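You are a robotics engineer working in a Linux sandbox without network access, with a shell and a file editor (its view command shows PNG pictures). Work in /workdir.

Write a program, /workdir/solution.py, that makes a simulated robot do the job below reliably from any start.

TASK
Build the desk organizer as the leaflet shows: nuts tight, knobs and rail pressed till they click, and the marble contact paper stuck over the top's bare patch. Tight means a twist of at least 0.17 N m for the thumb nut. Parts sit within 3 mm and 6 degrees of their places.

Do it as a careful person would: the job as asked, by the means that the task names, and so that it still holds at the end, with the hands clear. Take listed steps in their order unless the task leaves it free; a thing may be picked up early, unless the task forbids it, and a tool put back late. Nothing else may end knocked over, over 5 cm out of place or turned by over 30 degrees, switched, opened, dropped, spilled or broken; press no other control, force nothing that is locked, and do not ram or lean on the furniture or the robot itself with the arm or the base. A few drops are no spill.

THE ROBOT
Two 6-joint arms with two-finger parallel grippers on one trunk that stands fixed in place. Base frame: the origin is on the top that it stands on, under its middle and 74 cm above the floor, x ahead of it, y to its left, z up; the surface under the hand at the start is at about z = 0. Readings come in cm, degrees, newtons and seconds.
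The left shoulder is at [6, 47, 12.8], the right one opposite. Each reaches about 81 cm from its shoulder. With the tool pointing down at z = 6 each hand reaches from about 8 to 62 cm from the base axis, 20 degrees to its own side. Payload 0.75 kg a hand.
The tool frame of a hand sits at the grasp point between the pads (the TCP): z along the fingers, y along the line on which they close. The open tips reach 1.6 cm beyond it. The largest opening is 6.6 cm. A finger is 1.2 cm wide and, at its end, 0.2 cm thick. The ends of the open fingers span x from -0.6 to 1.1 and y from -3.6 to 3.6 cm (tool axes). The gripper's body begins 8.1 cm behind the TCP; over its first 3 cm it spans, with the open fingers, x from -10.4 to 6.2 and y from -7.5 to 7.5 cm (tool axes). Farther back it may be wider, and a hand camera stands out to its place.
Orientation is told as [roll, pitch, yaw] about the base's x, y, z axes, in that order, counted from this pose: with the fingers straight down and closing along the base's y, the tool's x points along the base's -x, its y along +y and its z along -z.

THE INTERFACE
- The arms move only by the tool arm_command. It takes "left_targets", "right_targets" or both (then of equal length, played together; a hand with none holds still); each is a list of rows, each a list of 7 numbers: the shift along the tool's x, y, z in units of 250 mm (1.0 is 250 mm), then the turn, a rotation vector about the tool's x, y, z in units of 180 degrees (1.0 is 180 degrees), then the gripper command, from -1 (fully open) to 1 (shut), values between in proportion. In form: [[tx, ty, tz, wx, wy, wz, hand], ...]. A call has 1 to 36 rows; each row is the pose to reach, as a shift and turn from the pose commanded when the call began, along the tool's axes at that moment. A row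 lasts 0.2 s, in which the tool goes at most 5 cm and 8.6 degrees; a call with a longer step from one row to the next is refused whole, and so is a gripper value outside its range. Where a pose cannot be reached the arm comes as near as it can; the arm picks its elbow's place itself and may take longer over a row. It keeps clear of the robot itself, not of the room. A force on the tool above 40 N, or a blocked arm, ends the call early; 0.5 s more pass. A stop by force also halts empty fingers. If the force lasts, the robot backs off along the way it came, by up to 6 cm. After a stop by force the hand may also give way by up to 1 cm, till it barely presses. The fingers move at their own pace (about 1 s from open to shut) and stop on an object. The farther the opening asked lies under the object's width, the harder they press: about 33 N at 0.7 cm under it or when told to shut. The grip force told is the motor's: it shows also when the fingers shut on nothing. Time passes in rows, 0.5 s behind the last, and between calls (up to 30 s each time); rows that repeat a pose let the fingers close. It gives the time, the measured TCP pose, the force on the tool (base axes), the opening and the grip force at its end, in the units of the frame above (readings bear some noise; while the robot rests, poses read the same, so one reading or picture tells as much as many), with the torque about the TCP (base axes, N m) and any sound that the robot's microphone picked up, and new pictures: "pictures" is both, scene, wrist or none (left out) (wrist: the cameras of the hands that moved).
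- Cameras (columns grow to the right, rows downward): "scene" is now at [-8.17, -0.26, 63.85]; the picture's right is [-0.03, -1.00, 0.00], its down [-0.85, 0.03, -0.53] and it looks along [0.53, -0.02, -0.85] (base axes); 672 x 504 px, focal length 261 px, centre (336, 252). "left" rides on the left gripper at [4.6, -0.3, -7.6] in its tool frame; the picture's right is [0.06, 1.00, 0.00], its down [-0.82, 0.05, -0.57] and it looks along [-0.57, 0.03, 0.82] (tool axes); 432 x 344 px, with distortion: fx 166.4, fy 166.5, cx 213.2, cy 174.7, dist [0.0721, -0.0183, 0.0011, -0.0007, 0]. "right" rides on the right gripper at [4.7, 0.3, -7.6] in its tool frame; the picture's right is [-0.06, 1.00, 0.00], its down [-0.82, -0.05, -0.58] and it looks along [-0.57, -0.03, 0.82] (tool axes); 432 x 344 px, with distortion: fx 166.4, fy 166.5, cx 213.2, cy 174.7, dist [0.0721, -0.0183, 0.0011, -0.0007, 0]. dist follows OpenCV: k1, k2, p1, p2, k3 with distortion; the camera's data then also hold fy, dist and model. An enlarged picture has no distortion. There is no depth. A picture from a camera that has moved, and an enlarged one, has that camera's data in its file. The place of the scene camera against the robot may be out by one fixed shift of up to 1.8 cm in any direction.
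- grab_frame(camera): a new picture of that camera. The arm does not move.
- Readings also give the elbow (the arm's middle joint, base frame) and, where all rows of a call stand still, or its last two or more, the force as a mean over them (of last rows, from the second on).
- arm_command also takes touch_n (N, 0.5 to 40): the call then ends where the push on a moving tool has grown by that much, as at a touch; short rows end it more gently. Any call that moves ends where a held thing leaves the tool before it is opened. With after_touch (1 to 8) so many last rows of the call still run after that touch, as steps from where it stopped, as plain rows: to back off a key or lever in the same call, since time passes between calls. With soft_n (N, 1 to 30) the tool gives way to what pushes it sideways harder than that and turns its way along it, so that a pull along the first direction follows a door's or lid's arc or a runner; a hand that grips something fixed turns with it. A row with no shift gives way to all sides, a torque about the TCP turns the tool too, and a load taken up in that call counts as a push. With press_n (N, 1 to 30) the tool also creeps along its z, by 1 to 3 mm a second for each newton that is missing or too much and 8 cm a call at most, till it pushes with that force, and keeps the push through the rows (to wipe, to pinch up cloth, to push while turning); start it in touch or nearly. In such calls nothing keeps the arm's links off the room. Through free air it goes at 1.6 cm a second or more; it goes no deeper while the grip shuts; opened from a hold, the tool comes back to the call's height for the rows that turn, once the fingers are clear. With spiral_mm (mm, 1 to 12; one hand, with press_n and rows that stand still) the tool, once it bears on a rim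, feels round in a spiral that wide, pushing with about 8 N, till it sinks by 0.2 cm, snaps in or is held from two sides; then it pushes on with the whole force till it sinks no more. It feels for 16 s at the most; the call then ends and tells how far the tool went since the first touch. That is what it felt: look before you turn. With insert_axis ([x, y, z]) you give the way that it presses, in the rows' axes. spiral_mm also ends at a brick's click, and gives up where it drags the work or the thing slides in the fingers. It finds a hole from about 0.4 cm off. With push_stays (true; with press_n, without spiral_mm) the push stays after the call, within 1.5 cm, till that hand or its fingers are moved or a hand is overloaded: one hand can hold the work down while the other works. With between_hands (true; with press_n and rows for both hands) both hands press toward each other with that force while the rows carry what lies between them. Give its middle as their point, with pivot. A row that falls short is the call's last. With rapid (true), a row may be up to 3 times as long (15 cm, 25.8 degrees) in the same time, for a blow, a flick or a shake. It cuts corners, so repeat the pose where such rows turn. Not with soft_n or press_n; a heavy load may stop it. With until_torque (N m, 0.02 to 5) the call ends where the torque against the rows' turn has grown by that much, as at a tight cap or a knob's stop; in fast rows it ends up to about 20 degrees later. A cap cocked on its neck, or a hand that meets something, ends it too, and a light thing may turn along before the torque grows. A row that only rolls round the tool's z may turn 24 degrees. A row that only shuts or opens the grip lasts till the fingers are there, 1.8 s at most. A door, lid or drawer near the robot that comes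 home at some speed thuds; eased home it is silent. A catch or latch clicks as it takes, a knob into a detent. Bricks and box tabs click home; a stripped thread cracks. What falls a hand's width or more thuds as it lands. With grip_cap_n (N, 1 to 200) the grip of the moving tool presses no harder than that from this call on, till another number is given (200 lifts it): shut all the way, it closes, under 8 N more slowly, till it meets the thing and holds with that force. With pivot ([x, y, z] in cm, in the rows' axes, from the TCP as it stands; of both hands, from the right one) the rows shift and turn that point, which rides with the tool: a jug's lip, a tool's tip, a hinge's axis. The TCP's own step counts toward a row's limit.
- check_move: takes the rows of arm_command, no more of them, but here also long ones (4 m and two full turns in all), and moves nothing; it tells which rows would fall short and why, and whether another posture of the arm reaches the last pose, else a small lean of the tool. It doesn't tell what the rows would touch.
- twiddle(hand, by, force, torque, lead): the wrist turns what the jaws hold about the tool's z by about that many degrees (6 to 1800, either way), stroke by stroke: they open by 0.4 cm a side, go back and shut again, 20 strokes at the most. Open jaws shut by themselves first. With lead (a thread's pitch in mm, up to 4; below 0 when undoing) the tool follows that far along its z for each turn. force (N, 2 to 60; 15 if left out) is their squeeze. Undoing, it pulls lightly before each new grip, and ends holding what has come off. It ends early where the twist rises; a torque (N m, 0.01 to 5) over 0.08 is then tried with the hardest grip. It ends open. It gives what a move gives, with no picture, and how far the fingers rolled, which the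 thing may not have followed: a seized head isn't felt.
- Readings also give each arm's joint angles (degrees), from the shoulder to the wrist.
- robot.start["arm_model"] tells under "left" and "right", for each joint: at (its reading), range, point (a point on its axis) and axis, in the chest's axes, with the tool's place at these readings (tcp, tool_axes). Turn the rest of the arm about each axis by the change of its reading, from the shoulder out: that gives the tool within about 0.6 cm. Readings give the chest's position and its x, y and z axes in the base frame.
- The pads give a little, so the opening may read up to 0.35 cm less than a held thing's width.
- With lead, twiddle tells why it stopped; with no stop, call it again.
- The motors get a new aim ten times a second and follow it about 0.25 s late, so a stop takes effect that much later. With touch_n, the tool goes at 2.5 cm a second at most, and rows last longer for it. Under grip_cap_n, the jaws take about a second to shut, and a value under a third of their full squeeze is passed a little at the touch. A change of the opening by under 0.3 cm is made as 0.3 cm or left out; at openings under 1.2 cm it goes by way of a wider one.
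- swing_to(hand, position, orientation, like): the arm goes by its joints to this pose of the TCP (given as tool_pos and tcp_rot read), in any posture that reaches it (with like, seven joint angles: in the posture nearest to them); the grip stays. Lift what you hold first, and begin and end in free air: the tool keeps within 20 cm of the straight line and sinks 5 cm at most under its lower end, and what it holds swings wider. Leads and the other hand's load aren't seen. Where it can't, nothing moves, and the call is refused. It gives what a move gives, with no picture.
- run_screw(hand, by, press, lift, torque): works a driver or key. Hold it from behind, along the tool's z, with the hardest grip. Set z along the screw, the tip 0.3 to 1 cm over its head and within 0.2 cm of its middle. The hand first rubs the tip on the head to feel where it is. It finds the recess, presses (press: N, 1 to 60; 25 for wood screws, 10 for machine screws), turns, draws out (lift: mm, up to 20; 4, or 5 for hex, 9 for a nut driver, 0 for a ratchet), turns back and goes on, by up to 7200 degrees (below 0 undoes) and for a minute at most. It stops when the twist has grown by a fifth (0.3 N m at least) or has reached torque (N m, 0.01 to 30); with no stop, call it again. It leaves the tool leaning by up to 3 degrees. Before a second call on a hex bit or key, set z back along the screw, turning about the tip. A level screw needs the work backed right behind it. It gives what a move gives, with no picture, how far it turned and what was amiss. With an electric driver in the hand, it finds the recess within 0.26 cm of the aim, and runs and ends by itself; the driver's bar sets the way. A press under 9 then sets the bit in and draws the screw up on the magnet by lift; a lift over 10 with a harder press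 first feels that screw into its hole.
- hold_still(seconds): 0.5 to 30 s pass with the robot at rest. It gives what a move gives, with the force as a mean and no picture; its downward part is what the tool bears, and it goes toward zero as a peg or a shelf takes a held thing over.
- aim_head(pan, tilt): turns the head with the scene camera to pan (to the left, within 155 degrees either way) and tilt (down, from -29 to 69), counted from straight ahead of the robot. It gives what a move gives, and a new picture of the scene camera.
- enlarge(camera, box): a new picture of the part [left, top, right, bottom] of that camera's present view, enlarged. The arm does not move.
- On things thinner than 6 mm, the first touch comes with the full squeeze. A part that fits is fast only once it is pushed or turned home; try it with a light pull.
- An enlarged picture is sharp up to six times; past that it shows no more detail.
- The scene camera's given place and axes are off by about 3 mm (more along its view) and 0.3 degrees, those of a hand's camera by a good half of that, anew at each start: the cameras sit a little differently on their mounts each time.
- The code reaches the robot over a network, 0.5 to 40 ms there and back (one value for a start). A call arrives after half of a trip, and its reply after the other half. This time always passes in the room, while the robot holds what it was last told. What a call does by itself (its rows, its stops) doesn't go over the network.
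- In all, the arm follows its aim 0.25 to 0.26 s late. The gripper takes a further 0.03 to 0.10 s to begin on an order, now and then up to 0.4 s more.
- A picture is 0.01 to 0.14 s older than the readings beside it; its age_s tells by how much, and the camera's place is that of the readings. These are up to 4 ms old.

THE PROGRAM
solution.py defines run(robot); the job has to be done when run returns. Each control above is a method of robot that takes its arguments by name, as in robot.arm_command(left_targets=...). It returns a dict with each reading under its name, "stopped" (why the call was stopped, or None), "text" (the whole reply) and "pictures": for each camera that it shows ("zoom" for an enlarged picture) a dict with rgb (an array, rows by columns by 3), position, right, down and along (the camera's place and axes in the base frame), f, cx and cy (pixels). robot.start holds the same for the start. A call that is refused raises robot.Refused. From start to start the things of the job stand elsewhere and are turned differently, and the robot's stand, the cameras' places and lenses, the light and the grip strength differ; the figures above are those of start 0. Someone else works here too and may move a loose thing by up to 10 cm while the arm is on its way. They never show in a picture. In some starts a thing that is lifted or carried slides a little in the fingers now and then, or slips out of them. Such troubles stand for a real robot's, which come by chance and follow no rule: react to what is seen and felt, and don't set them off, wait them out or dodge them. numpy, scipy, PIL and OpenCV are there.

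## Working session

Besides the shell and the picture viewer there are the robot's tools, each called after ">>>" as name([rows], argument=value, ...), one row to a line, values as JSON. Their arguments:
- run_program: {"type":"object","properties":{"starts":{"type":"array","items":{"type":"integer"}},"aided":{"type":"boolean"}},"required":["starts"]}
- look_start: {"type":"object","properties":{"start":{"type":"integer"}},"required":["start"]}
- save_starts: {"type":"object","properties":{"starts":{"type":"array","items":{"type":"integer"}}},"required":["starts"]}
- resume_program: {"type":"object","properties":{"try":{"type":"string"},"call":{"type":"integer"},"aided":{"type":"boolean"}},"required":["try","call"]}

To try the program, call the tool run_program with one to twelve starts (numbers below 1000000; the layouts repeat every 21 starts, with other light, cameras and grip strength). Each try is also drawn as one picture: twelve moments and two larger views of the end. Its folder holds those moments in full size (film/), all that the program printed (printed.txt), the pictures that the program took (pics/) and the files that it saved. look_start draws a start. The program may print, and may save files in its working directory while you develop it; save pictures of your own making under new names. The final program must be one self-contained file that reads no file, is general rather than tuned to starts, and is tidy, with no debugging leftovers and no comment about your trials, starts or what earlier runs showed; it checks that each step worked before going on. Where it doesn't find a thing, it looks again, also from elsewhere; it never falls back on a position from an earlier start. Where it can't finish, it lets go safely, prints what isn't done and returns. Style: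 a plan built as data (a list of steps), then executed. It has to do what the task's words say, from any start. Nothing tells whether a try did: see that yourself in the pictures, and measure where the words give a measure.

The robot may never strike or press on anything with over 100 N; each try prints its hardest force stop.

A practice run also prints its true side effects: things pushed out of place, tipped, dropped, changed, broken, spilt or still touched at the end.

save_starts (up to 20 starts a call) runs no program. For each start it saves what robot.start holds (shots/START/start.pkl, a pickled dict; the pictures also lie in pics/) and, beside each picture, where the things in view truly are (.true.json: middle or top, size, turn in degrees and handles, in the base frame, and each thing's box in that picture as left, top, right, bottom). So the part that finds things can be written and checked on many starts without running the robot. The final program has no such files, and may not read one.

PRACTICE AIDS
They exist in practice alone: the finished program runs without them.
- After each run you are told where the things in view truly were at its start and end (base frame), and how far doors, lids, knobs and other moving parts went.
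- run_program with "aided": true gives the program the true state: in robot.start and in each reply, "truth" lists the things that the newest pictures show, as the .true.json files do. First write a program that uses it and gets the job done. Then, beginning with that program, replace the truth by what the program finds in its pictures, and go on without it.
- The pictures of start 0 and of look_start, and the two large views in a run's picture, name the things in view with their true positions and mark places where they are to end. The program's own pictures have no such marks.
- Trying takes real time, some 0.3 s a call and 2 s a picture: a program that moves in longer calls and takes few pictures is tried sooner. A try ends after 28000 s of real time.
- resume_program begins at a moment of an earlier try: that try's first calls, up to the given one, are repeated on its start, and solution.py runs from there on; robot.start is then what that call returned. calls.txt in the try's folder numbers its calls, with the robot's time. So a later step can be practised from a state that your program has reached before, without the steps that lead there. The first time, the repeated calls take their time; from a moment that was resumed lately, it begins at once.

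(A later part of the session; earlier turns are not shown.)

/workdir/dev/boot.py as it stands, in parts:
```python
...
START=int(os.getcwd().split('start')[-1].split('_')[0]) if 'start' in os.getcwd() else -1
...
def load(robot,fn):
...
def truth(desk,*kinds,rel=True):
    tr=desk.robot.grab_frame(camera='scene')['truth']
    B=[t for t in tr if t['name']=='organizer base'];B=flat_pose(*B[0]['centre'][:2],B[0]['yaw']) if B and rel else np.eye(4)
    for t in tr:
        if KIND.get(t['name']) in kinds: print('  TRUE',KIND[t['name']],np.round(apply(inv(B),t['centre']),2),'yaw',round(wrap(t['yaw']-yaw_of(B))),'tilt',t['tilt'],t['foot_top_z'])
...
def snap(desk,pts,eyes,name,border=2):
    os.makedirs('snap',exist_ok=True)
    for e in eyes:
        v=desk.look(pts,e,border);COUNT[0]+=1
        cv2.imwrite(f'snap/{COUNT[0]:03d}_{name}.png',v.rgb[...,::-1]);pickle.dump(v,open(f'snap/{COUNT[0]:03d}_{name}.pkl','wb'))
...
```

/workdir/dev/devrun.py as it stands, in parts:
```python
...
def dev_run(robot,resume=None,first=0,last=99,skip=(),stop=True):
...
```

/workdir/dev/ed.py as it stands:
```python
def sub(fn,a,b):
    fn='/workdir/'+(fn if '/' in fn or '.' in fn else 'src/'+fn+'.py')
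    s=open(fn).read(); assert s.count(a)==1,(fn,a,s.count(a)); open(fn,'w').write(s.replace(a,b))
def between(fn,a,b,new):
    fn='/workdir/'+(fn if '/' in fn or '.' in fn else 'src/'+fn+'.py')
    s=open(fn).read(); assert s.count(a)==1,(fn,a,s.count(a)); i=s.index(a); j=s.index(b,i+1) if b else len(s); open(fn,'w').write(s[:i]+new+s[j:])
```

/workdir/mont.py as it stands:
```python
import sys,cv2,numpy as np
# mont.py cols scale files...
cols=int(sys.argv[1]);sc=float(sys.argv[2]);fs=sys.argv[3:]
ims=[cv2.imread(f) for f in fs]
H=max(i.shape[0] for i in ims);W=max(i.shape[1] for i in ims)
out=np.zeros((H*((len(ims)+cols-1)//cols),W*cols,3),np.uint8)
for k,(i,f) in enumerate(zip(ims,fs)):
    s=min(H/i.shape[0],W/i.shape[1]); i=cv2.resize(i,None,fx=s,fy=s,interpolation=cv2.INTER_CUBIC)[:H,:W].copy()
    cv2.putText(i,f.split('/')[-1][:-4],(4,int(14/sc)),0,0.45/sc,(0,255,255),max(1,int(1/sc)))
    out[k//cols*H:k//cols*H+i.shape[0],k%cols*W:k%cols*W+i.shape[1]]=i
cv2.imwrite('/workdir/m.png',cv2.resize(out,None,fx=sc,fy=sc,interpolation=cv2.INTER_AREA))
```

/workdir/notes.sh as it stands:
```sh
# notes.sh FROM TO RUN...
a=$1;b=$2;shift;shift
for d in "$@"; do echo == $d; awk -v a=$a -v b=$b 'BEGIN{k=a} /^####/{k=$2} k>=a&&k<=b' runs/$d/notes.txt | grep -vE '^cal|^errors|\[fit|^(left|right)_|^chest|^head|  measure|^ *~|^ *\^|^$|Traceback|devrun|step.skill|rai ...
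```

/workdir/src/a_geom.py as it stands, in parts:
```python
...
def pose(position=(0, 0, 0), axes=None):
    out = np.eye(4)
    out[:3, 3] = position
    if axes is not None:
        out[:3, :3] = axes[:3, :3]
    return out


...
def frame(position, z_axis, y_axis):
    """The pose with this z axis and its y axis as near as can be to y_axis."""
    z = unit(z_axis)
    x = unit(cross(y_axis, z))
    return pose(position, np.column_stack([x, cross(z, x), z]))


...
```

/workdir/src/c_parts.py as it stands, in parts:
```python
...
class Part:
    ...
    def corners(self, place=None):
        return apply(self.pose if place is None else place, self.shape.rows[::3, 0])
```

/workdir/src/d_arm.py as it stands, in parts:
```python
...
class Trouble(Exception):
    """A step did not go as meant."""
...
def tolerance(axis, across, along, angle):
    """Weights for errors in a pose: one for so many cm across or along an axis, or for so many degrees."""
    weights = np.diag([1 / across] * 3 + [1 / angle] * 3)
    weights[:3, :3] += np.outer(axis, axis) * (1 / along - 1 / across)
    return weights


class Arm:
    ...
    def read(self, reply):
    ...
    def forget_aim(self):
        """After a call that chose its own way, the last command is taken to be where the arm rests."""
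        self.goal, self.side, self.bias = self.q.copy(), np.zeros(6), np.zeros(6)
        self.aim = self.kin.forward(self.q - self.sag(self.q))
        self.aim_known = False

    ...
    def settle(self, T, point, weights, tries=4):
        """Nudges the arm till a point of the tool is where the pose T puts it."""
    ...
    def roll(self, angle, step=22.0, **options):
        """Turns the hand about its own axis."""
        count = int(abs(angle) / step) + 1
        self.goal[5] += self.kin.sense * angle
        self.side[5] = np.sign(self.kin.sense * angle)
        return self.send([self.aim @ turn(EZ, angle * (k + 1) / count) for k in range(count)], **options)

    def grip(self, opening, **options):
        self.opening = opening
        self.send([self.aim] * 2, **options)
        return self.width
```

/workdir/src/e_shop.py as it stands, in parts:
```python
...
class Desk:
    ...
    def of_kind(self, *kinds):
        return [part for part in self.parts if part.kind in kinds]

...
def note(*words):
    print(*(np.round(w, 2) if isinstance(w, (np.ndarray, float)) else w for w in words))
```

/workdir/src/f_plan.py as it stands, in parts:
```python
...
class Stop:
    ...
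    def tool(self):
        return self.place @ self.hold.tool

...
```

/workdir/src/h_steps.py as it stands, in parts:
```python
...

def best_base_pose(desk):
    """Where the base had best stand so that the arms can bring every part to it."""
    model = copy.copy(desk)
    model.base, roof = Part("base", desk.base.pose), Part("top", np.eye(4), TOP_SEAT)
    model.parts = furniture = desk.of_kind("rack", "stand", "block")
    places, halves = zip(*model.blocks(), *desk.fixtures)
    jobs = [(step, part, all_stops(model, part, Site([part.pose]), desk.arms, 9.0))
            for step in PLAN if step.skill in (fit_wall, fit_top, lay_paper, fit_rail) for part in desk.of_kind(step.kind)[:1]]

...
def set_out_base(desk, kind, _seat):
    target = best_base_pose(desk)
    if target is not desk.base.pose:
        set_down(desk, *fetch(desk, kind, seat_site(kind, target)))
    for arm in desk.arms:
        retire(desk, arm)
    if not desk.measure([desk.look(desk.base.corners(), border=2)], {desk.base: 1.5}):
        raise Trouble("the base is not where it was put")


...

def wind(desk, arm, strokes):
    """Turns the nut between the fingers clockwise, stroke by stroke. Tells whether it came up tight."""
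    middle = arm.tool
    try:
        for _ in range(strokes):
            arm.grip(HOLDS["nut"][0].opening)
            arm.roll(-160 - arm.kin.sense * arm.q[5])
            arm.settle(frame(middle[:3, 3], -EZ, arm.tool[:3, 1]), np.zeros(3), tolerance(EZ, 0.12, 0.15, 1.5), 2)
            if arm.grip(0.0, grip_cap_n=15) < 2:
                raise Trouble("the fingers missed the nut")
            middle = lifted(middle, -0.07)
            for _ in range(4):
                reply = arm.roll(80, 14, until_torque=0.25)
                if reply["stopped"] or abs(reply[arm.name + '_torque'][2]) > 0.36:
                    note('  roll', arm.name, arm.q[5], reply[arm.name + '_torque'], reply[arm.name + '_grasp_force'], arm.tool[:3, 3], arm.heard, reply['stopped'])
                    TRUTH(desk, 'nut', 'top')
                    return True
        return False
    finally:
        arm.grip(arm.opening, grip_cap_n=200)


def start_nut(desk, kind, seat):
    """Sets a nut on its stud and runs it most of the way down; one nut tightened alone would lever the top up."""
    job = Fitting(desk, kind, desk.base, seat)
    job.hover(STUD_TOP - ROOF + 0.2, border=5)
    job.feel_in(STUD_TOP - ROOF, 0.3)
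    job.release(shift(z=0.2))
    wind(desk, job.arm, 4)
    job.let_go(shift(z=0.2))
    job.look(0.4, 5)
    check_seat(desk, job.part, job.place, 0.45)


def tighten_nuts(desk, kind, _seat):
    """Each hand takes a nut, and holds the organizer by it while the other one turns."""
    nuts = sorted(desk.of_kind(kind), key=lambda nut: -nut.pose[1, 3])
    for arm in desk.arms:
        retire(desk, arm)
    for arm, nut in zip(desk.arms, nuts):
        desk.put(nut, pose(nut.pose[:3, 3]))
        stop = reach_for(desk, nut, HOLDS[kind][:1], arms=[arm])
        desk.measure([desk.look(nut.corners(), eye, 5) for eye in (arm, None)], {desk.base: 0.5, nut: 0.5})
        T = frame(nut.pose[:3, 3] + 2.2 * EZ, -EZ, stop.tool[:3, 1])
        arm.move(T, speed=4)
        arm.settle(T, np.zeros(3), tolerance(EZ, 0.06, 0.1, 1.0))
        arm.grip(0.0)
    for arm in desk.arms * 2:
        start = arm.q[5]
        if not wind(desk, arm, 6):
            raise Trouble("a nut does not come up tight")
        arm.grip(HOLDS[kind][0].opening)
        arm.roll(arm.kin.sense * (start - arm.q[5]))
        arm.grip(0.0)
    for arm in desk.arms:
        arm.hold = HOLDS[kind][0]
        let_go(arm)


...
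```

```bash
cd /workdir; ls; ls runs | tail -20; sh notes.sh 9 9 019_start0 | head -60; tail -60 runs/019_start0/log.txt | cut -c1-260
```

```text
cache
dev
m.png
m1.png
m2.png
mont.py
notes.sh
pics
runs
shots
solution.py
src
start0
survey.py
011_start12
011_start13
011_start2
011_start8
012_start0
012_start13
012_start14
012_start3
013_start14
014_start0
014_start13
014_start14
014_start16
014_start19
014_start3
015_start16
016_start0
017_start0
018_start0
019_start0
== 019_start0
#### 9 tighten the nuts call 315 t 404.6
reach nut left .22 [51.63 15.63 94.33 -.35 71.07 -7.17] []
reach nut right .25 [55.3 26.21 77.08 4.89 75.63 8.19] []
 roll left 79.27 [.05, .1, .0] 26.2 [31.16 12.96 9.63] stopped in row 6 (left hand): the held thing left the tool; the commanded pose is now the measured one
 TRUE top [-3.4 . 7.1] yaw 0 tilt 1 [6.6, 7.6]
 TRUE nut [6.8 -.1 8.7] yaw -103 tilt 0 [7.6, 9.7]
 File "/workdir/src/h_steps.py", line 183, in tighten_nuts
 if not wind(desk, arm, 6):
 File "/workdir/src/h_steps.py", line 143, in wind
d_arm.Trouble: the fingers missed the nut
 TRUE nut [-13.66 -.11 8.4] yaw 104 tilt 0 [7.4, 9.5]
 TRUE nut [6.83 .01 8.7] yaw -98 tilt 0 [7.6, 9.7]
321 t417.4 arm_command {'left_targets': 4}  left joints allow a turn about the tool's z of: [160.0, -180.0]
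322 t418.3 arm_command {'left_targets': 2}  left joints allow a turn about the tool's z of: [160.0, -180.0]
323 t419.3 arm_command {'left_targets': 2}  left joints allow a turn about the tool's z of: [160.0, -180.0]
324 t420.2 arm_command {'left_targets': 2}  left joints allow a turn about the tool's z of: [160.0, -180.0]
325 t421.1 arm_command {'left_targets': 2}  left joints allow a turn about the tool's z of: [160.0, -180.0]
326 t422.4 arm_command {'left_targets': 2}  left joints allow a turn about the tool's z of: [160.0, -180.0]
327 t426.0 arm_command {'right_targets': 15}  right joints allow a turn about the tool's z of: [160.0, -180.0]
328 t426.0 enlarge {'camera': 'right', 'box': [104, 52, 322, 225]}  
329 t426.0 enlarge {'camera': 'scene', 'box': [308, 212, 404, 284]}  
330 t427.9 arm_command {'right_targets': 4}  right joints allow a turn about the tool's z of: [160.0, -180.0]
331 t428.8 arm_command {'right_targets': 2}  right joints allow a turn about the tool's z of: [160.0, -180.0]
332 t430.1 arm_command {'right_targets': 2}  right joints allow a turn about the tool's z of: [160.0, -180.0]
333 t431.3 arm_command {'left_targets': 2}  left joints allow a turn about the tool's z of: [160.0, -180.0]
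334 t433.4 arm_command {'left_targets': 8}  left joints allow a turn about the tool's z of: [330.0, -10.0]
335 t434.3 arm_command {'left_targets': 2}  left joints allow a turn about the tool's z of: [330.0, -10.0]
336 t436.1 arm_command {'left_targets': 2, 'grip_cap_n': 15}  left joints allow a turn about the tool's z of: [330.0, -10.0]
337 t437.9 arm_command {'left_targets': 6, 'until_torque': 0.25}  left joints allow a turn about the tool's z of: [250.0, -90.0]
338 t439.6 arm_command {'left_targets': 6, 'until_torque': 0.25}  left joints allow a turn about the tool's z of: [170.0, -170.0]
339 t441.3 arm_command {'left_targets': 6, 'until_torque': 0.25}  left joints allow a turn about the tool's z of: [90.0, -250.0]
340 t443.1 arm_command {'left_targets': 6, 'until_torque': 0.25}  left joints allow a turn about the tool's z of: [10.0, -330.0]
341 t444.2 arm_command {'left_targets': 2}  left joints allow a turn about the tool's z of: [10.0, -330.0]
342 t447.7 arm_command {'left_targets': 15}  left joints allow a turn about the tool's z of: [330.0, -10.0]
343 t449.4 arm_command {'left_targets': 2, 'grip_cap_n': 15}  left joints allow a turn about the tool's z of: [330.0, -10.0]
344 t451.2 arm_command {'left_targets': 6, 'until_torque': 0.25}  left joints allow a turn about the tool's z of: [250.0, -90.0]
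345 t452.9 arm_command {'left_targets': 6, 'until_torque': 0.25}  left joints allow a turn about the tool's z of: [170.0, -170.0]
346 t454.6 arm_command {'left_targets': 6, 'until_torque': 0.25}  left joints allow a turn about the tool's z of: [90.0, -250.0]
347 t456.4 arm_command {'left_targets': 6, 'until_torque': 0.25}  left joints allow a turn about the tool's z of: [10.0, -330.0]
348 t457.6 arm_command {'left_targets': 2}  left joints allow a turn about the tool's z of: [10.0, -330.0]
349 t461.1 arm_command {'left_targets': 15}  left joints allow a turn about the tool's z of: [330.0, -10.0]
350 t462.8 arm_command {'left_targets': 2, 'grip_cap_n': 15}  left joints allow a turn about the tool's z of: [330.0, -10.0]
351 t465.4 arm_command {'left_targets': 6, 'until_torque': 0.25}  left joints allow a turn about the tool's z of: [250.0, -90.0]
352 t467.3 arm_command {'left_targets': 6, 'until_torque': 0.25}  left joints allow a turn about the tool's z of: [170.0, -170.0]
353 t469.0 arm_command {'left_targets': 6, 'until_torque': 0.25}  left joints allow a turn about the tool's z of: [90.0, -250.0]
354 t470.9 arm_command {'left_targets': 6, 'until_torque': 0.25}  left joints allow a turn about the tool's z of: [10.0, -330.0]
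355 t472.0 arm_command {'left_targets': 2}  left joints allow a turn about the tool's z of: [10.0, -330.0]
356 t475.7 arm_command {'left_targets': 15}  left joints allow a turn about the tool's z of: [330.0, -10.0]
357 t477.6 arm_command {'left_targets': 2, 'grip_cap_n': 15}  left joints allow a turn about the tool's z of: [330.0, -10.0]
358 t480.5 arm_command {'left_targets': 6, 'until_torque': 0.25}  left joints allow a turn about the tool's z of: [250.0, -90.0]
359 t482.2 arm_command {'left_targets': 6, 'until_torque': 0.25}  left joints allow a turn about the tool's z of: [170.0, -170.0]
360 t484.0 arm_command {'left_targets': 6, 'until_torque': 0.25}  left joints allow a turn about the tool's z of: [90.0, -250.0]
361 t485.7 arm_command {'left_targets': 6, 'until_torque': 0.25}  left joints allow a turn about the tool's z of: [10.0, -330.0]
362 t486.8 arm_command {'left_targets': 2}  left joints allow a turn about the tool's z of: [10.0, -330.0]
363 t490.3 arm_command {'left_targets': 15}  left joints allow a turn about the tool's z of: [330.0, -10.0]
364 t491.3 arm_command {'left_targets': 2}  left joints allow a turn about the tool's z of: [330.0, -10.0]
365 t492.2 arm_command {'left_targets': 2}  left joints allow a turn about the tool's z of: [330.0, -10.0]
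366 t493.9 arm_command {'left_targets': 2, 'grip_cap_n': 15}  left joints allow a turn about the tool's z of: [330.0, -10.0]
367 t497.6 arm_command {'left_targets': 6, 'until_torque': 0.25} stopped in row 6 (left hand): the held thing left the tool; the commanded pose is now the measured one left joints allow a turn about the tool's z of: [250.0, -90.0] | stopped in row 6 (left hand
368 t497.6 grab_frame {'camera': 'scene'}  taken
369 t498.5 arm_command {'left_targets': 2, 'grip_cap_n': 200} stopped in row 1 (left hand): the held thing left the tool; the commanded pose is now the measured one left joints allow a turn about the tool's z of: [250.0, -90.0] | stopped in row 1 (left hand): 
370 t500.1 arm_command {'left_targets': 2}  left joints allow a turn about the tool's z of: [250.0, -90.0]
371 t501.4 arm_command {'left_targets': 4}  left joints allow a turn about the tool's z of: [160.0, -180.0]
372 t502.9 arm_command {'left_targets': 2}  left joints allow a turn about the tool's z of: [160.0, -180.0]
373 t504.0 arm_command {'right_targets': 2}  right joints allow a turn about the tool's z of: [160.0, -180.0]
374 t506.2 arm_command {'right_targets': 8}  right joints allow a turn about the tool's z of: [330.0, -10.0]
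375 t507.1 arm_command {'right_targets': 2}  right joints allow a turn about the tool's z of: [330.0, -10.0]
376 t508.0 arm_command {'right_targets': 2}  right joints allow a turn about the tool's z of: [330.0, -10.0]
377 t510.6 arm_command {'right_targets': 2, 'grip_cap_n': 15}  right joints allow a turn about the tool's z of: [330.0, -10.0]
378 t511.5 arm_command {'right_targets': 2, 'grip_cap_n': 200}  right joints allow a turn about the tool's z of: [330.0, -10.0]
379 t511.5 enlarge {'camera': 'scene', 'box': [250, 208, 409, 327]}  
380 t511.5 grab_frame {'camera': 'scene'}  taken
```

View /workdir/start0/pics/000_scene.png

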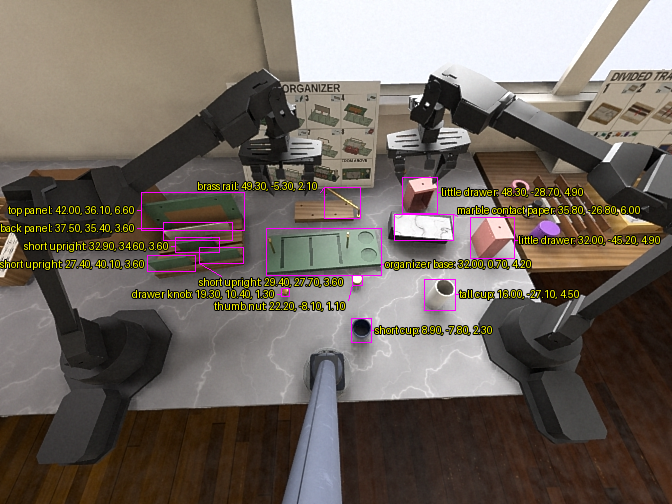

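```bash
cd /workdir; ls pics runs/019_start0 runs/019_start0/film runs/019_start0/snap runs/001* runs/001*/pics runs/002*/pics 2>/dev/null | head -120; cat runs/019_start0/printed.txt | tail -5
```

```text
pics:

runs/002_start1/pics:
000_left.json
000_left.png
000_right.json
000_right.png
000_scene.json
000_scene.png

runs/019_start0:
calls.txt
film
film.png
fits
log.txt
notes.txt
pics
printed.txt
rec
s8.pkl
s9.pkl
snap
solution.py

runs/019_start0/film:
00_198s.png
01_221s.png
02_246s.png
03_274s.png
04_293s.png
05_326s.png
06_345s.png
07_384s.png
08_405s.png
09_451s.png
10_498s.png
11_512s.png

runs/019_start0/snap:
017_fail9.pkl
017_fail9.png
9 tighten the nuts FAILED Trouble('the fingers missed the nut') call 378
```

```bash
cd /workdir; ls runs | head -20; for d in runs/003* runs/004*; do echo $d; ls $d $d/pics | head -40 | tr '\n' ' '; echo; done
```

```text
002_start1
003_start0
004_start0
005_start0
005_start12
005_start2
006_start0
006_start12
006_start13
006_start2
007_start0
007_start13
008_start0
008_start13
009_start0
009_start13
010_start0
010_start1
010_start12
010_start13
runs/003_start0
runs/003_start0: calls.txt film film.png pics printed.txt solution.py  runs/003_start0/pics: 000_left.json 000_left.png 000_right.json 000_right.png 000_scene.json 000_scene.png 003_scene.json 003_scene.png 004_zoom.json 004_zoom.png 005_zoom.json 005_zoom.png 006_zoom.json 006_zoom.png 007_zoom.json 007_zoom.png 008_zoom.json 008_zoom.png 
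runs/004_start0
runs/004_start0: calls.txt film film.png pics printed.txt solution.py  runs/004_start0/pics: 000_left.json 000_left.png 000_right.json 000_right.png 000_scene.json 000_scene.png 003_scene.json 003_scene.png 004_zoom.json 004_zoom.png 005_zoom.json 005_zoom.png 006_zoom.json 006_zoom.png 007_zoom.json 007_zoom.png 008_zoom.json 008_zoom.png 009_zoom.json 009_zoom.png 010_zoom.json 010_zoom.png 011_zoom.json 011_zoom.png 013_left.json 013_left.png 014_scene.json 014_scene.png 015_zoom.json 015_zoom.png 016_zoom.json 
```

View /workdir/runs/019_start0/film/10_498s.png

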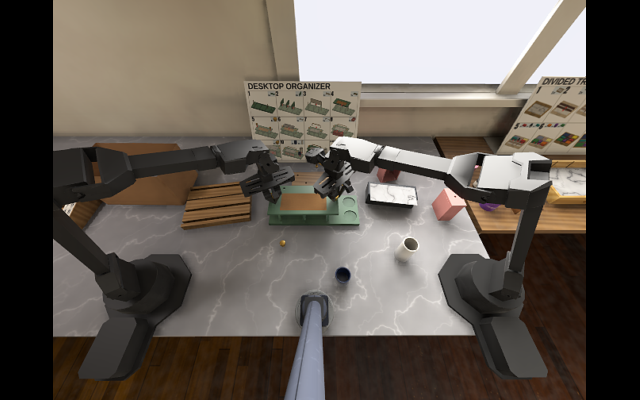

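```bash
cd /workdir; python3 mont.py 3 0.7 runs/003_start0/pics/00[4-8]_zoom.png
```

```text
(no output)
```

View /workdir/m.png

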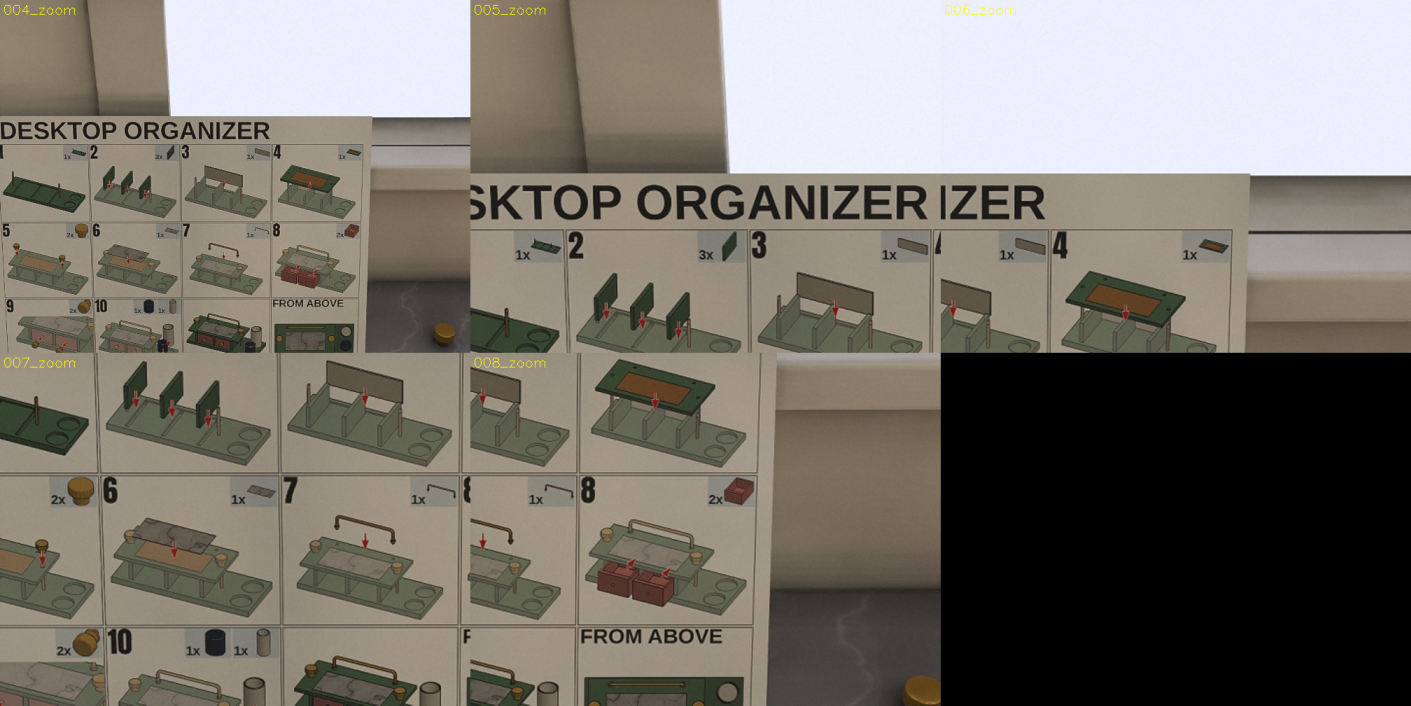

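```bash
cd /workdir; cat > solution.py <<'E'
import sys;sys.path.insert(0,'/workdir/dev')
from devrun import *
def run(robot):
    desk=load(robot,'/workdir/runs/019_start0/s9.pkl');desk.robot.n=365
    for a in desk.arms: a.read(robot.start);a.forget_aim()
    L,R=desk.arms;R.opening=0.0;L.opening=3.8
    nut=max(desk.of_kind('nut'),key=lambda n:n.pose[1,3])
    snap(desk,nut.corners(),[L,R],'before',3)
    L.grip(0.0,grip_cap_n=200)
    snap(desk,nut.corners(),[L,R],'grip',3)
    for k in range(40):
        r=L.roll(5,3)
        print(k,round(L.q[5],1),r['left_torque'][2],r['left_contact_force'],r['left_grip_width'],r['left_grasp_force'],np.round(L.tool[:3,3],2),np.round(R.tool[:2,3],2),r['right_contact_force'][:2],L.heard,r['stopped'] or '')
        if r['stopped'] or L.heard: break
    snap(desk,nut.corners(),[L,R],'after',3)
    truth(desk,'nut','top')
E
```

```text
(no output)
```

>>> resume_program(try="019_start0", call=365, aided=true)

```text
start 0: the program ran to its end; ended at 508 s after 23 calls; force stops 0; side effects: org nut2 is still touched; org nut1 is still touched; picture: runs/020_start0/film.png
truly, at the start (base frame, cm): organizer base middle [32.0, 0.7, 4.2], turned -87.0 degrees; short upright middle [27.4, 40.1, 3.6], turned -81.0 degrees; short upright middle [29.4, 27.7, 3.6], turned -81.0 degrees; short upright middle [32.9, 34.6, 3.6], turned -81.0 degrees; back panel middle [37.5, 35.4, 3.6], turned -81.0 degrees; top panel middle [42.0, 36.1, 6.6], turned -81.0 degrees; little drawer middle [48.3, -28.7, 4.9], turned 103.0 degrees; little drawer middle [32.0, -45.2, 4.9], turned -179.0 degrees; tall cup middle [16.0, -27.1, 4.5], turned -104.0 degrees; short cup middle [8.9, -7.8, 2.3], turned -84.0 degrees;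 marble contact paper middle [35.8, -26.8, 6.0], turned -98.0 degrees; thumb nut middle [22.2, -8.1, 1.1], turned 173.0 degrees; thumb nut middle [63.0, -26.9, 1.1], turned 103.0 degrees; drawer knob middle [53.0, 30.0, 1.3], turned 25.0 degrees; drawer knob middle [19.3, 10.4, 1.3], turned 72.0 degrees; brass rail middle [49.3, -5.3, 2.1], turned 46.0 degrees
truly, at the end (base frame, cm): organizer base middle [32.5, 0.6, 4.2], turned -90.0 degrees; short upright middle [32.0, -4.0, 3.8], turned -180.0 degrees; short upright middle [32.0, 12.0, 3.8], turned -179.0 degrees; back panel middle [37.3, 4.0, 3.8], turned -90.0 degrees; top panel middle [32.5, 4.0, 7.1], turned -90.0 degrees; little drawer middle [48.3, -28.7, 4.9], turned 103.0 degrees; little drawer middle [32.0, -45.2, 4.9], turned -179.0 degrees; tall cup middle [16.0, -27.1, 4.5], turned -104.0 degrees; short cup middle [8.9, -7.8, 2.3], turned -84.0 degrees; marble contact paper middle [35.8, -26.8, 6.0], turned -98.0 degrees; thumb nut middle [32.4, 14.2, 8.4], turned -1.0 degrees; thumb nut middle [32.5, -6.2, 8.7], turned 167.0 degrees; drawer knob middle [19.3, 10.4, 1.3], turned 72.0 degrees; brass rail middle [49.3, -5.3, 2.1], turned 46.0 degrees; fittings block middle [46.6, 0.3, 0.9], turned -90.0 degrees; peeling block middle [37.6, -27.1, 3.0], turned -98.0 degrees
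0 155.6 0.46 [-2.1, 1.0, 2.9] 2.35 33.3 [31.9  13.5   9.72] [32.48 -6.8 ] [0.8, -0.3]  
1 150.4 0.44 [-1.9, 1.8, 1.0] 2.35 32.9 [31.89 13.49  9.72] [32.48 -6.8 ] [-0.2, -0.5]  
2 145.4 0.45 [-2.5, 0.5, 1.4] 2.35 32.6 [31.88 13.48  9.72] [32.48 -6.8 ] [-0.2, 0.0]  
3 140.7 0.53 [-2.8, 0.4, 2.7] 2.35 33.0 [31.87 13.47  9.72] [32.48 -6.8 ] [-0.2, -0.2]  
4 135.8 0.53 [-2.6, 0.4, 1.5] 2.35 32.7 [31.86 13.46  9.71] [32.48 -6.8 ] [0.3, -0.3]  
5 130.6 0.48 [-6.4, 4.1, 0.1] 2.35 32.6 [31.83 13.43  9.69] [32.48 -6.8 ] [-0.3, -0.4]  
6 125.3 0.34 [-2.9, 1.9, 2.4] 2.35 33.2 [31.8  13.36  9.72] [32.48 -6.8 ] [0.3, 0.2]  
7 120.4 0.4 [-4.8, 2.6, 0.2] 2.35 32.9 [31.73 13.28  9.7 ] [32.48 -6.8 ] [0.2, -1.2]  
8 115.4 0.41 [-2.4, -2.2, 3.0] 2.3 32.7 [31.63 13.2   9.73] [32.48 -6.8 ] [-0.2, -0.4]  
9 110.2 0.33 [-1.8, -2.6, 3.6] 2.25 32.8 [31.56 13.13  9.72] [32.49 -6.8 ] [0.0, 0.6]  
10 105.7 0.47 [-3.3, -1.1, 2.9] 2.2 32.9 [31.5 13.1  9.7] [32.49 -6.8 ] [-0.6, 0.7]  
11 100.1 0.37 [-2.0, -1.6, 2.4] 2.15 32.7 [31.43 13.08  9.7 ] [32.51 -6.79] [-0.1, 0.0]  
12 95.1 0.34 [-4.6, -0.4, 2.9] 2.1 32.2 [31.35 13.06  9.7 ] [32.52 -6.77] [0.3, 0.5]  
13 89.5 0.0 [-2.6, -5.0, -2.2] 0.57 2.4 [31.06 12.73  9.74] [32.56 -6.67] [-0.1, 2.5]  
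14 89.5 -0.04 [0.2, 0.9, 0.6] 0.0 25.4 [31.09 12.74  9.74] [32.58 -6.67] [-2.8, -3.2]  stopped in row 1 (left hand): the held thing left the tool; the commanded pose is now the measured one
  TRUE top [-3.4  0.   7.1] yaw 0 tilt 1 [6.6, 7.6]
  TRUE nut [-13.6  -0.1   8.4] yaw 89 tilt 0 [7.4, 9.5]
```

```bash
cd /workdir; python3 mont.py 4 0.8 runs/020_start0/snap/*.png; grep -A12 '#### 9' runs/019_start0/notes.txt | cut -c1-150; ls runs/019_start0/fits
```

```text
#### 9 tighten the nuts call 315 t 404.6
reach nut left 0.22 [51.63 15.63 94.33 -0.35 71.07 -7.17] []
  [fit 13 call 320]
  measure base 0.97 [105, 150, 58, 33] [ 0.02 -0.01  0.    0.   -0.    0.05]
  measure top 0.97 [105, 150, 58, 33] [ 0.01  0.02  0.01 -0.01 -0.21 -0.01]
  measure nut 0.87 [81, 52] [ 0.03 -0.03  0.04 -0.42 -1.61  0.  ]
reach nut right 0.25 [55.3  26.21 77.08  4.89 75.63  8.19] []
  [fit 15 call 329]
  measure base 0.98 [112, 134, 61, 127] [-0.04  0.02 -0.   -0.   -0.   -0.12]
  measure top 0.98 [112, 134, 61, 127] [ 0.01  0.   -0.01  0.    0.04  0.05]
  measure nut 0.82 [87, 68] [-0.01  0.   -0.02 -2.04  1.5   0.  ]
  roll left 79.27 [0.05, 0.1, 0.0] 26.2 [31.16 12.96  9.63]  stopped in row 6 (left hand): the held thing left the tool; the commanded pose is now the
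  TRUE top [-3.4  0.   7.1] yaw 0 tilt 1 [6.6, 7.6]
001.jpg
002.jpg
003.jpg
004.jpg
005.jpg
006.jpg
007.jpg
008.jpg
009.jpg
010.jpg
011.jpg
012.jpg
013.jpg
014.jpg
015.jpg
016.jpg
```

View /workdir/m.png

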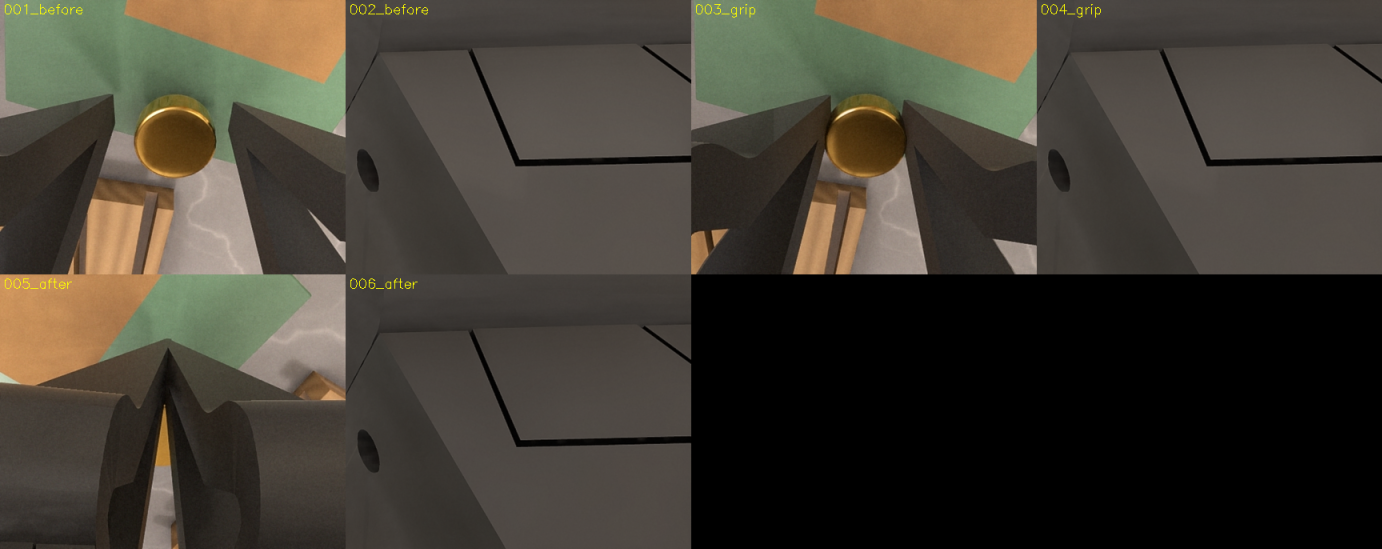

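```bash
cd /workdir/dev; cat ed.py; cat fake.py; cat > /tmp/e.py <<'E'
from ed import *
between('h_steps','def wind(','def start_nut','''def wind(arm, strokes):
    """Turns the nut between the fingers clockwise, stroke by stroke. Tells whether it came up tight."""
    middle, torque = arm.tool[:3, 3], arm.name + "_torque"
    for stroke in range(strokes):
        regrip(arm, middle - 0.07 * stroke * EZ, -160)
        for _ in range(4):
            reply = arm.roll(77, 14, until_torque=0.15)
            note('  roll', arm.name, arm.q[5], reply[torque][2], arm.width, arm.tool[:3, 3] - middle, arm.heard, reply['stopped'])
            if reply["stopped"] or reply[torque][2] > 0.3:
                twists = [arm.roll(4)[torque][2] for _ in range(3)]
                note('  twists', twists)
                if np.mean(twists) > TIGHT + ROLL_FRICTION:
                    return True
                break
    return False


''')
sub('h_steps','def wind(arm, strokes):','''def regrip(arm, middle, angle):
    """Takes hold of a nut anew, with the wrist rolled to this angle."""
    if arm.width < 2.1:
        raise Trouble("the fingers came off the nut")
    arm.grip(HOLDS["nut"][0].opening)
    arm.roll(angle - arm.kin.sense * arm.q[5])
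    arm.settle(frame(middle, -EZ, arm.tool[:3, 1]), np.zeros(3), tolerance(EZ, 0.1, 0.15, 1.5), 3)
    if arm.grip(0.0) < 2.1:
        raise Trouble("the fingers missed the nut")


def wind(arm, strokes):''')
sub('h_steps','wind(desk, job.arm, 4)','wind(job.arm, 4)')
between('h_steps','    for arm in desk.arms * 2:\n        start = arm.q[5]','    for arm in desk.arms:\n        arm.hold','''    for arm in desk.arms + desk.arms[:1]:
        middle, angle = arm.tool[:3, 3], arm.kin.sense * arm.q[5]
        if not wind(arm, 6):
            raise Trouble("a nut does not come up tight")
        regrip(arm, middle, angle)
''')
sub('h_steps','def best_base_pose','''TIGHT = 0.17
ROLL_FRICTION = 0.19


def best_base_pose''')
E
PYTHONPATH=. python3 /tmp/e.py; cd ..; cat > solution.py <<'E'
import sys;sys.path.insert(0,'/workdir/dev')
from devrun import *
def run(robot):
    dev_run(robot,f'/workdir/runs/019_start{START}/s9.pkl',9,9)
E
```

```text
def sub(fn,a,b):
    fn='/workdir/'+(fn if '/' in fn or '.' in fn else 'src/'+fn+'.py')
    s=open(fn).read(); assert s.count(a)==1,(fn,a,s.count(a)); open(fn,'w').write(s.replace(a,b))
def between(fn,a,b,new):
    fn='/workdir/'+(fn if '/' in fn or '.' in fn else 'src/'+fn+'.py')
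    s=open(fn).read(); assert s.count(a)==1,(fn,a,s.count(a)); i=s.index(a); j=s.index(b,i+1) if b else len(s); open(fn,'w').write(s[:i]+new+s[j:])
# kinematic stand-in for the robot: checks planning on the saved layouts
import sys;sys.path.insert(0,'/workdir/dev')
from boot import *
import h_steps,g_skills,f_plan
class Fake:
    class Refused(Exception): pass
    def __init__(s,n):
        s.start=pickle.load(open(f'/workdir/shots/{n}/start.pkl','rb'));s.t=0;s.state=dict(s.start)
    def set(s,arm,aim,near):
        s.aims[arm.name]=aim;q=arm.kin.nearest(aim,near)
        if q is None: print('UNREACHABLE aim');q=near
        q=q+arm.sag(q);T=arm.kin.forward(q);h=arm.name
        s.state.update({h+'_tool_pos':T[:3,3],h+'_tcp_rot':Rotation.from_matrix((T@TOOL_DOWN)[:3,:3]).as_euler('xyz',degrees=True),h+'_joint angles':np.insert(q,2,0),'text':'heard: snap','stopped':None})
    def arm_command(s,left_targets=None,right_targets=None,**k):
        arm=s.desk.left if left_targets else s.desk.right;rows=left_targets or right_targets;s.t+=.5+.2*len(rows)
        s.set(arm,s.aims[arm.name]@twist(np.array(rows[-1][:6])*[25,25,25,180,180,180]),arm.goal)
        s.state[arm.name+'_grip_width']=max(arm.opening,s.w.get(arm.name,0) if arm.held or s.picking else 2.4 if 'grip_cap_n' in k else 0)
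        s.state[arm.name+'_torque']=[0,0,.5]
        return s.state
    def swing_to(s,hand,position,orientation,like):
        s.set(getattr(s.desk,hand),pose(position,Rotation.from_euler('xyz',orientation,degrees=True).as_matrix())@TOOL_DOWN,np.array(like)[Kinematics.JOINTS]);return s.state
Arm.BAND=Arm.BAND*0
Desk.look=lambda *a,**k:None
Desk.measure=lambda s,v,d:True
real=g_skills.pick
def fpick(desk,part,stop):
    r=desk.robot;r.picking=True;r.w[stop.arm.name]=stop.hold.width-.1
    try: real(desk,part,stop)
    finally: r.picking=False
g_skills.pick=fpick
def layout(n):
    T={}
    for c in ['scene','left','right']:
        for t in json.load(open(f'/workdir/shots/{n}/pics/000_{c}.true.json'))['things']:
            if not any(u['name']==t['name'] and norm(np.subtract(u['centre'],t['centre']))<.5 for u in T.values()): T[len(T)]=t
    T=list(T.values())
    if n==4: T.append(dict(name='drawer knob',centre=[55,-33,1.3],yaw=0,tilt=0,foot_top_z=[0,2]))
    if n==7: T.append(dict(name='thumb nut',centre=[45,-25,1.1],yaw=0,tilt=0,foot_top_z=[0,2]))
    return T
BLOCK={0:(235,99,0),1:(245,89,0),2:(240,120,0),3:(245,124,0),4:(255,132,0),5:(255,98,0),6:(244,69,0),7:(224,112,8),8:(224,132,4),9:(224,152,2),10:(228,128,-30),11:(225,90,0),12:(245,102,-14),13:(194,156,0),14:(212,94,8),15:(235,124,3),16:(238,97,0),17:(231,123,0),18:(251,65,0),19:(234,104,0)}
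def make(n):
    r=Fake(n);desk=r.desk=Desk(r);r.aims={};r.w={};r.picking=False
    for a in desk.arms: a.swing(Arm.REST)
    from_truth(desk,layout(n))
    v=View(desk.scene,desk.scene_pose());u=BLOCK[n];p=v.on_level(np.array([u[0]+90,u[1]+110.]),1.8)
    desk.parts.append(Part('block',flat_pose(p[0],p[1],-90+u[2])))
    return desk
if __name__=='__main__':
    LAST=[];ras=f_plan.all_stops
    def fas(*a): LAST.append(a);return ras(*a)
    for m in (f_plan,g_skills,h_steps): m.all_stops=fas
    verbose='-v' in sys.argv
    for n in [int(a) for a in sys.argv[1:] if a.isdigit()]:
        log=[]
        def nt(*w):
            if verbose and not w[0].startswith(' '): print(*(np.round(x,1) if isinstance(x,(np.ndarray,float)) else x for x in w))
            if w[0]=='leg': log.append(f"{w[1][:4]}{'' if w[2] else '*'}{w[3][0].upper()}{w[4]:.0f}")
            if w[0]=='trial': log.append(f'<{w[1][0]:.0f},{w[1][1]:.0f},{w[2]:.0f}:{w[3].sum():.0f}>')
            if w[0]=='park': log.append('PARK:'+w[1])
            if w[0]=='reach': log.append(f"({w[2][0].upper()}{w[3]:.0f})")
        for m in (e_shop,g_skills,h_steps,f_plan): m.note=nt
        desk=make(n);t0=time.process_time()
        for step in build_plan():
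            t=time.process_time()
            try: step.skill(desk,step.kind,step.seat)
            except Exception as e:
                log.append(f'\n   !!{step.name}: {e!r}\n')
                if verbose or not isinstance(e,(Trouble,ValueError)): traceback.print_exc(limit=-4)
                if '-w' in sys.argv:
                    import why
                    print(step.name,e,'base',desk.base.pose[:2,3],[(p.kind,p.pose[:3,3].round(),round(yaw_of(p.pose))) for p in desk.loose(*SMALL) if p.kind==step.kind or p.kind in str(e)])
                    for a in LAST[-2:]: print(a[1].kind,a[2].places[0][:3,3]);why.why(*a[:4],short=True)
                    break
                for a in desk.arms: a.held=None;a.swing(Arm.REST)
                if step.seat is not None and desk.loose(step.kind):
                    desk.loose(step.kind)[0].seat=step.seat;desk.set_base(desk.base.pose)
            if time.process_time()-t>6: log.append(f'[{time.process_time()-t:.0f}s]')
        print(n,' '.join(l for l in log if not (l[-1] in '0123' and not l[-2].isdigit()) and not (l[0]=='(' and l[-2] in '0123')),f'sim {desk.robot.t:.0f} cpu {time.process_time()-t0:.0f}',flush=True)
```

>>> resume_program(try="019_start0", call=315, aided=true)

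```text
start 0: the program ran to its end; ended at 495 s after 59 calls; force stops 0; side effects: org nut1 is still touched; picture: runs/021_start0/film.png
truly, at the start (base frame, cm): organizer base middle [32.0, 0.7, 4.2], turned -87.0 degrees; short upright middle [27.4, 40.1, 3.6], turned -81.0 degrees; short upright middle [29.4, 27.7, 3.6], turned -81.0 degrees; short upright middle [32.9, 34.6, 3.6], turned -81.0 degrees; back panel middle [37.5, 35.4, 3.6], turned -81.0 degrees; top panel middle [42.0, 36.1, 6.6], turned -81.0 degrees; little drawer middle [48.3, -28.7, 4.9], turned 103.0 degrees; little drawer middle [32.0, -45.2, 4.9], turned -179.0 degrees; tall cup middle [16.0, -27.1, 4.5], turned -104.0 degrees; short cup middle [8.9, -7.8, 2.3], turned -84.0 degrees; marble contact paper middle [35.8, -26.8, 6.0], turned -98.0 degrees; thumb nut middle [22.2, -8.1, 1.1], turned 173.0 degrees; thumb nut middle [63.0, -26.9, 1.1], turned 103.0 degrees; drawer knob middle [53.0, 30.0, 1.3], turned 25.0 degrees; drawer knob middle [19.3, 10.4, 1.3], turned 72.0 degrees; brass rail middle [49.3, -5.3, 2.1], turned 46.0 degrees
truly, at the end (base frame, cm): organizer base middle [33.9, 1.0, 4.2], turned -81.0 degrees; short upright middle [34.2, -3.6, 3.8], turned -171.0 degrees; short upright middle [31.7, 12.2, 3.8], turned -171.0 degrees; short upright middle [33.0, 4.3, 3.8], turned 9.0 degrees; back panel middle [38.3, 5.1, 3.8], turned -81.0 degrees; top panel middle [33.4, 4.4, 7.1], turned -81.0 degrees; little drawer middle [48.3, -28.7, 4.9], turned 103.0 degrees; little drawer middle [32.0, -45.2, 4.9], turned -179.0 degrees; tall cup middle [16.0, -27.1, 4.5], turned -104.0 degrees; short cup middle [8.9, -7.8, 2.3], turned -84.0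 degrees; marble contact paper middle [35.8, -26.8, 6.0], turned -98.0 degrees; thumb nut middle [31.8, 14.4, 8.4], turned 12.0 degrees; thumb nut middle [35.0, -5.7, 8.7], turned 171.0 degrees; drawer knob middle [53.0, 30.0, 1.3], turned 25.0 degrees; drawer knob middle [19.3, 10.4, 1.3], turned 72.0 degrees; brass rail middle [49.3, -5.3, 2.1], turned 46.0 degrees
9 tighten the nuts FAILED Trouble('the fingers missed the nut') call 372
```

```bash
cd /workdir; sh notes.sh 9 9 021_start0
```

```text
== 021_start0
#### 9 tighten the nuts call 315 t 0
reach nut left .22 [51.63 15.63 94.33 -.35 71.07 -7.17] []
reach nut right .25 [55.31 26.22 77.05 4.89 75.64 8.2] []
 roll left 84.0 .1 2.35 [.05 .06 -.08] None
 roll left 7.12 .1 2.35 [.08 .07 -.1] None
 roll left -69.87 .16 2.35 [.13 .07 -.11] None
 roll left -146.88 .09 2.35 [.15 .08 -.13] None
 roll left 83.26 .15 2.35 [.12 .04 -.1] None
 roll left 6.37 .11 2.35 [.19 .21 -.12] None
 roll left -70.67 .08 2.35 [.34 .21 -.15] None
 roll left -147.67 .1 2.35 [.33 .05 -.17] None
 roll left 82.89 .12 2.35 [.12 .08 -.16] None
 roll left 6.12 .19 2.35 [.14 .22 -.17] None
 roll left -70.73 .1 2.35 [.26 .23 -.19] None
 roll left -147.71 .1 2.35 [.15 .12 -.18] None
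 roll left 89.41 -.31 2.38 [.06 .06 -.16] stopped in row 6 (left hand): the torque grew by the amount asked; the commanded pose is now the measured one
 twists [.42, .51, .5]
 File "/workdir/src/h_steps.py", line 193, in tighten_nuts
 if not wind(arm, 6):
 File "/workdir/src/h_steps.py", line 153, in wind
 regrip(arm, middle - .07 * stroke * EZ, -160)
 File "/workdir/src/h_steps.py", line 146, in regrip
d_arm.Trouble: the fingers missed the nut
 TRUE nut [-13.56 .02 8.4] yaw 93 tilt 0 [7.4, 9.5]
```

```bash
cd /workdir; tail -18 runs/021_start0/log.txt | cut -c1-330; tail -18 runs/021_start0/calls.txt | cut -c1-250; ls runs/021_start0/film; python3 mont.py 2 1 runs/021_start0/film/1[01]* runs/021_start0/snap/*png
```

```text
357 t478.9 arm_command {'left_targets': 6, 'until_torque': 0.15} stopped in row 6 (left hand): the torque grew by the amount asked; the commanded pose is now the measured one left joints allow a turn about the tool's z of: [260.0, -80.0] | stopped in row 6 (left hand): the torque grew by the amount asked; the commanded pose is n
358 t479.6 arm_command {'left_targets': 1}  left joints allow a turn about the tool's z of: [260.0, -90.0]
359 t480.4 arm_command {'left_targets': 1}  left joints allow a turn about the tool's z of: [250.0, -90.0]
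360 t481.1 arm_command {'left_targets': 1}  left joints allow a turn about the tool's z of: [250.0, -90.0]
361 t482.2 arm_command {'left_targets': 2}  left joints allow a turn about the tool's z of: [250.0, -90.0]
362 t483.5 arm_command {'left_targets': 4}  left joints allow a turn about the tool's z of: [160.0, -180.0]
363 t484.5 arm_command {'left_targets': 2}  left joints allow a turn about the tool's z of: [160.0, -180.0]
364 t485.4 arm_command {'left_targets': 2}  left joints allow a turn about the tool's z of: [160.0, -180.0]
365 t486.3 arm_command {'left_targets': 2}  left joints allow a turn about the tool's z of: [160.0, -180.0]
366 t487.4 arm_command {'left_targets': 2}  left joints allow a turn about the tool's z of: [160.0, -180.0]
367 t488.6 arm_command {'right_targets': 2}  right joints allow a turn about the tool's z of: [160.0, -180.0]
368 t490.8 arm_command {'right_targets': 8}  right joints allow a turn about the tool's z of: [330.0, -10.0]
369 t491.7 arm_command {'right_targets': 2}  right joints allow a turn about the tool's z of: [330.0, -10.0]
370 t492.6 arm_command {'right_targets': 2}  right joints allow a turn about the tool's z of: [330.0, -10.0]
371 t493.6 arm_command {'right_targets': 2}  right joints allow a turn about the tool's z of: [330.0, -10.0]
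372 t495.1 arm_command {'right_targets': 2}  right joints allow a turn about the tool's z of: [330.0, -10.0]
373 t495.1 enlarge {'camera': 'scene', 'box': [250, 208, 409, 327]}  
374 t495.1 grab_frame {'camera': 'scene'}  taken
357 478.9 s arm_command
358 479.6 s arm_command
359 480.4 s arm_command
360 481.1 s arm_command
361 482.2 s arm_command
362 483.5 s arm_command
363 484.5 s arm_command
364 485.4 s arm_command
365 486.3 s arm_command
366 487.4 s arm_command
367 488.6 s arm_command
368 490.8 s arm_command
369 491.7 s arm_command
370 492.6 s arm_command
371 493.6 s arm_command
372 495.1 s arm_command
373 495.1 s enlarge
374 495.2 s grab_frame
00_293s.png
01_308s.png
02_325s.png
03_342s.png
04_360s.png
05_380s.png
06_405s.png
07_427s.png
08_450s.png
09_474s.png
10_495s.png
11_495s.png
```

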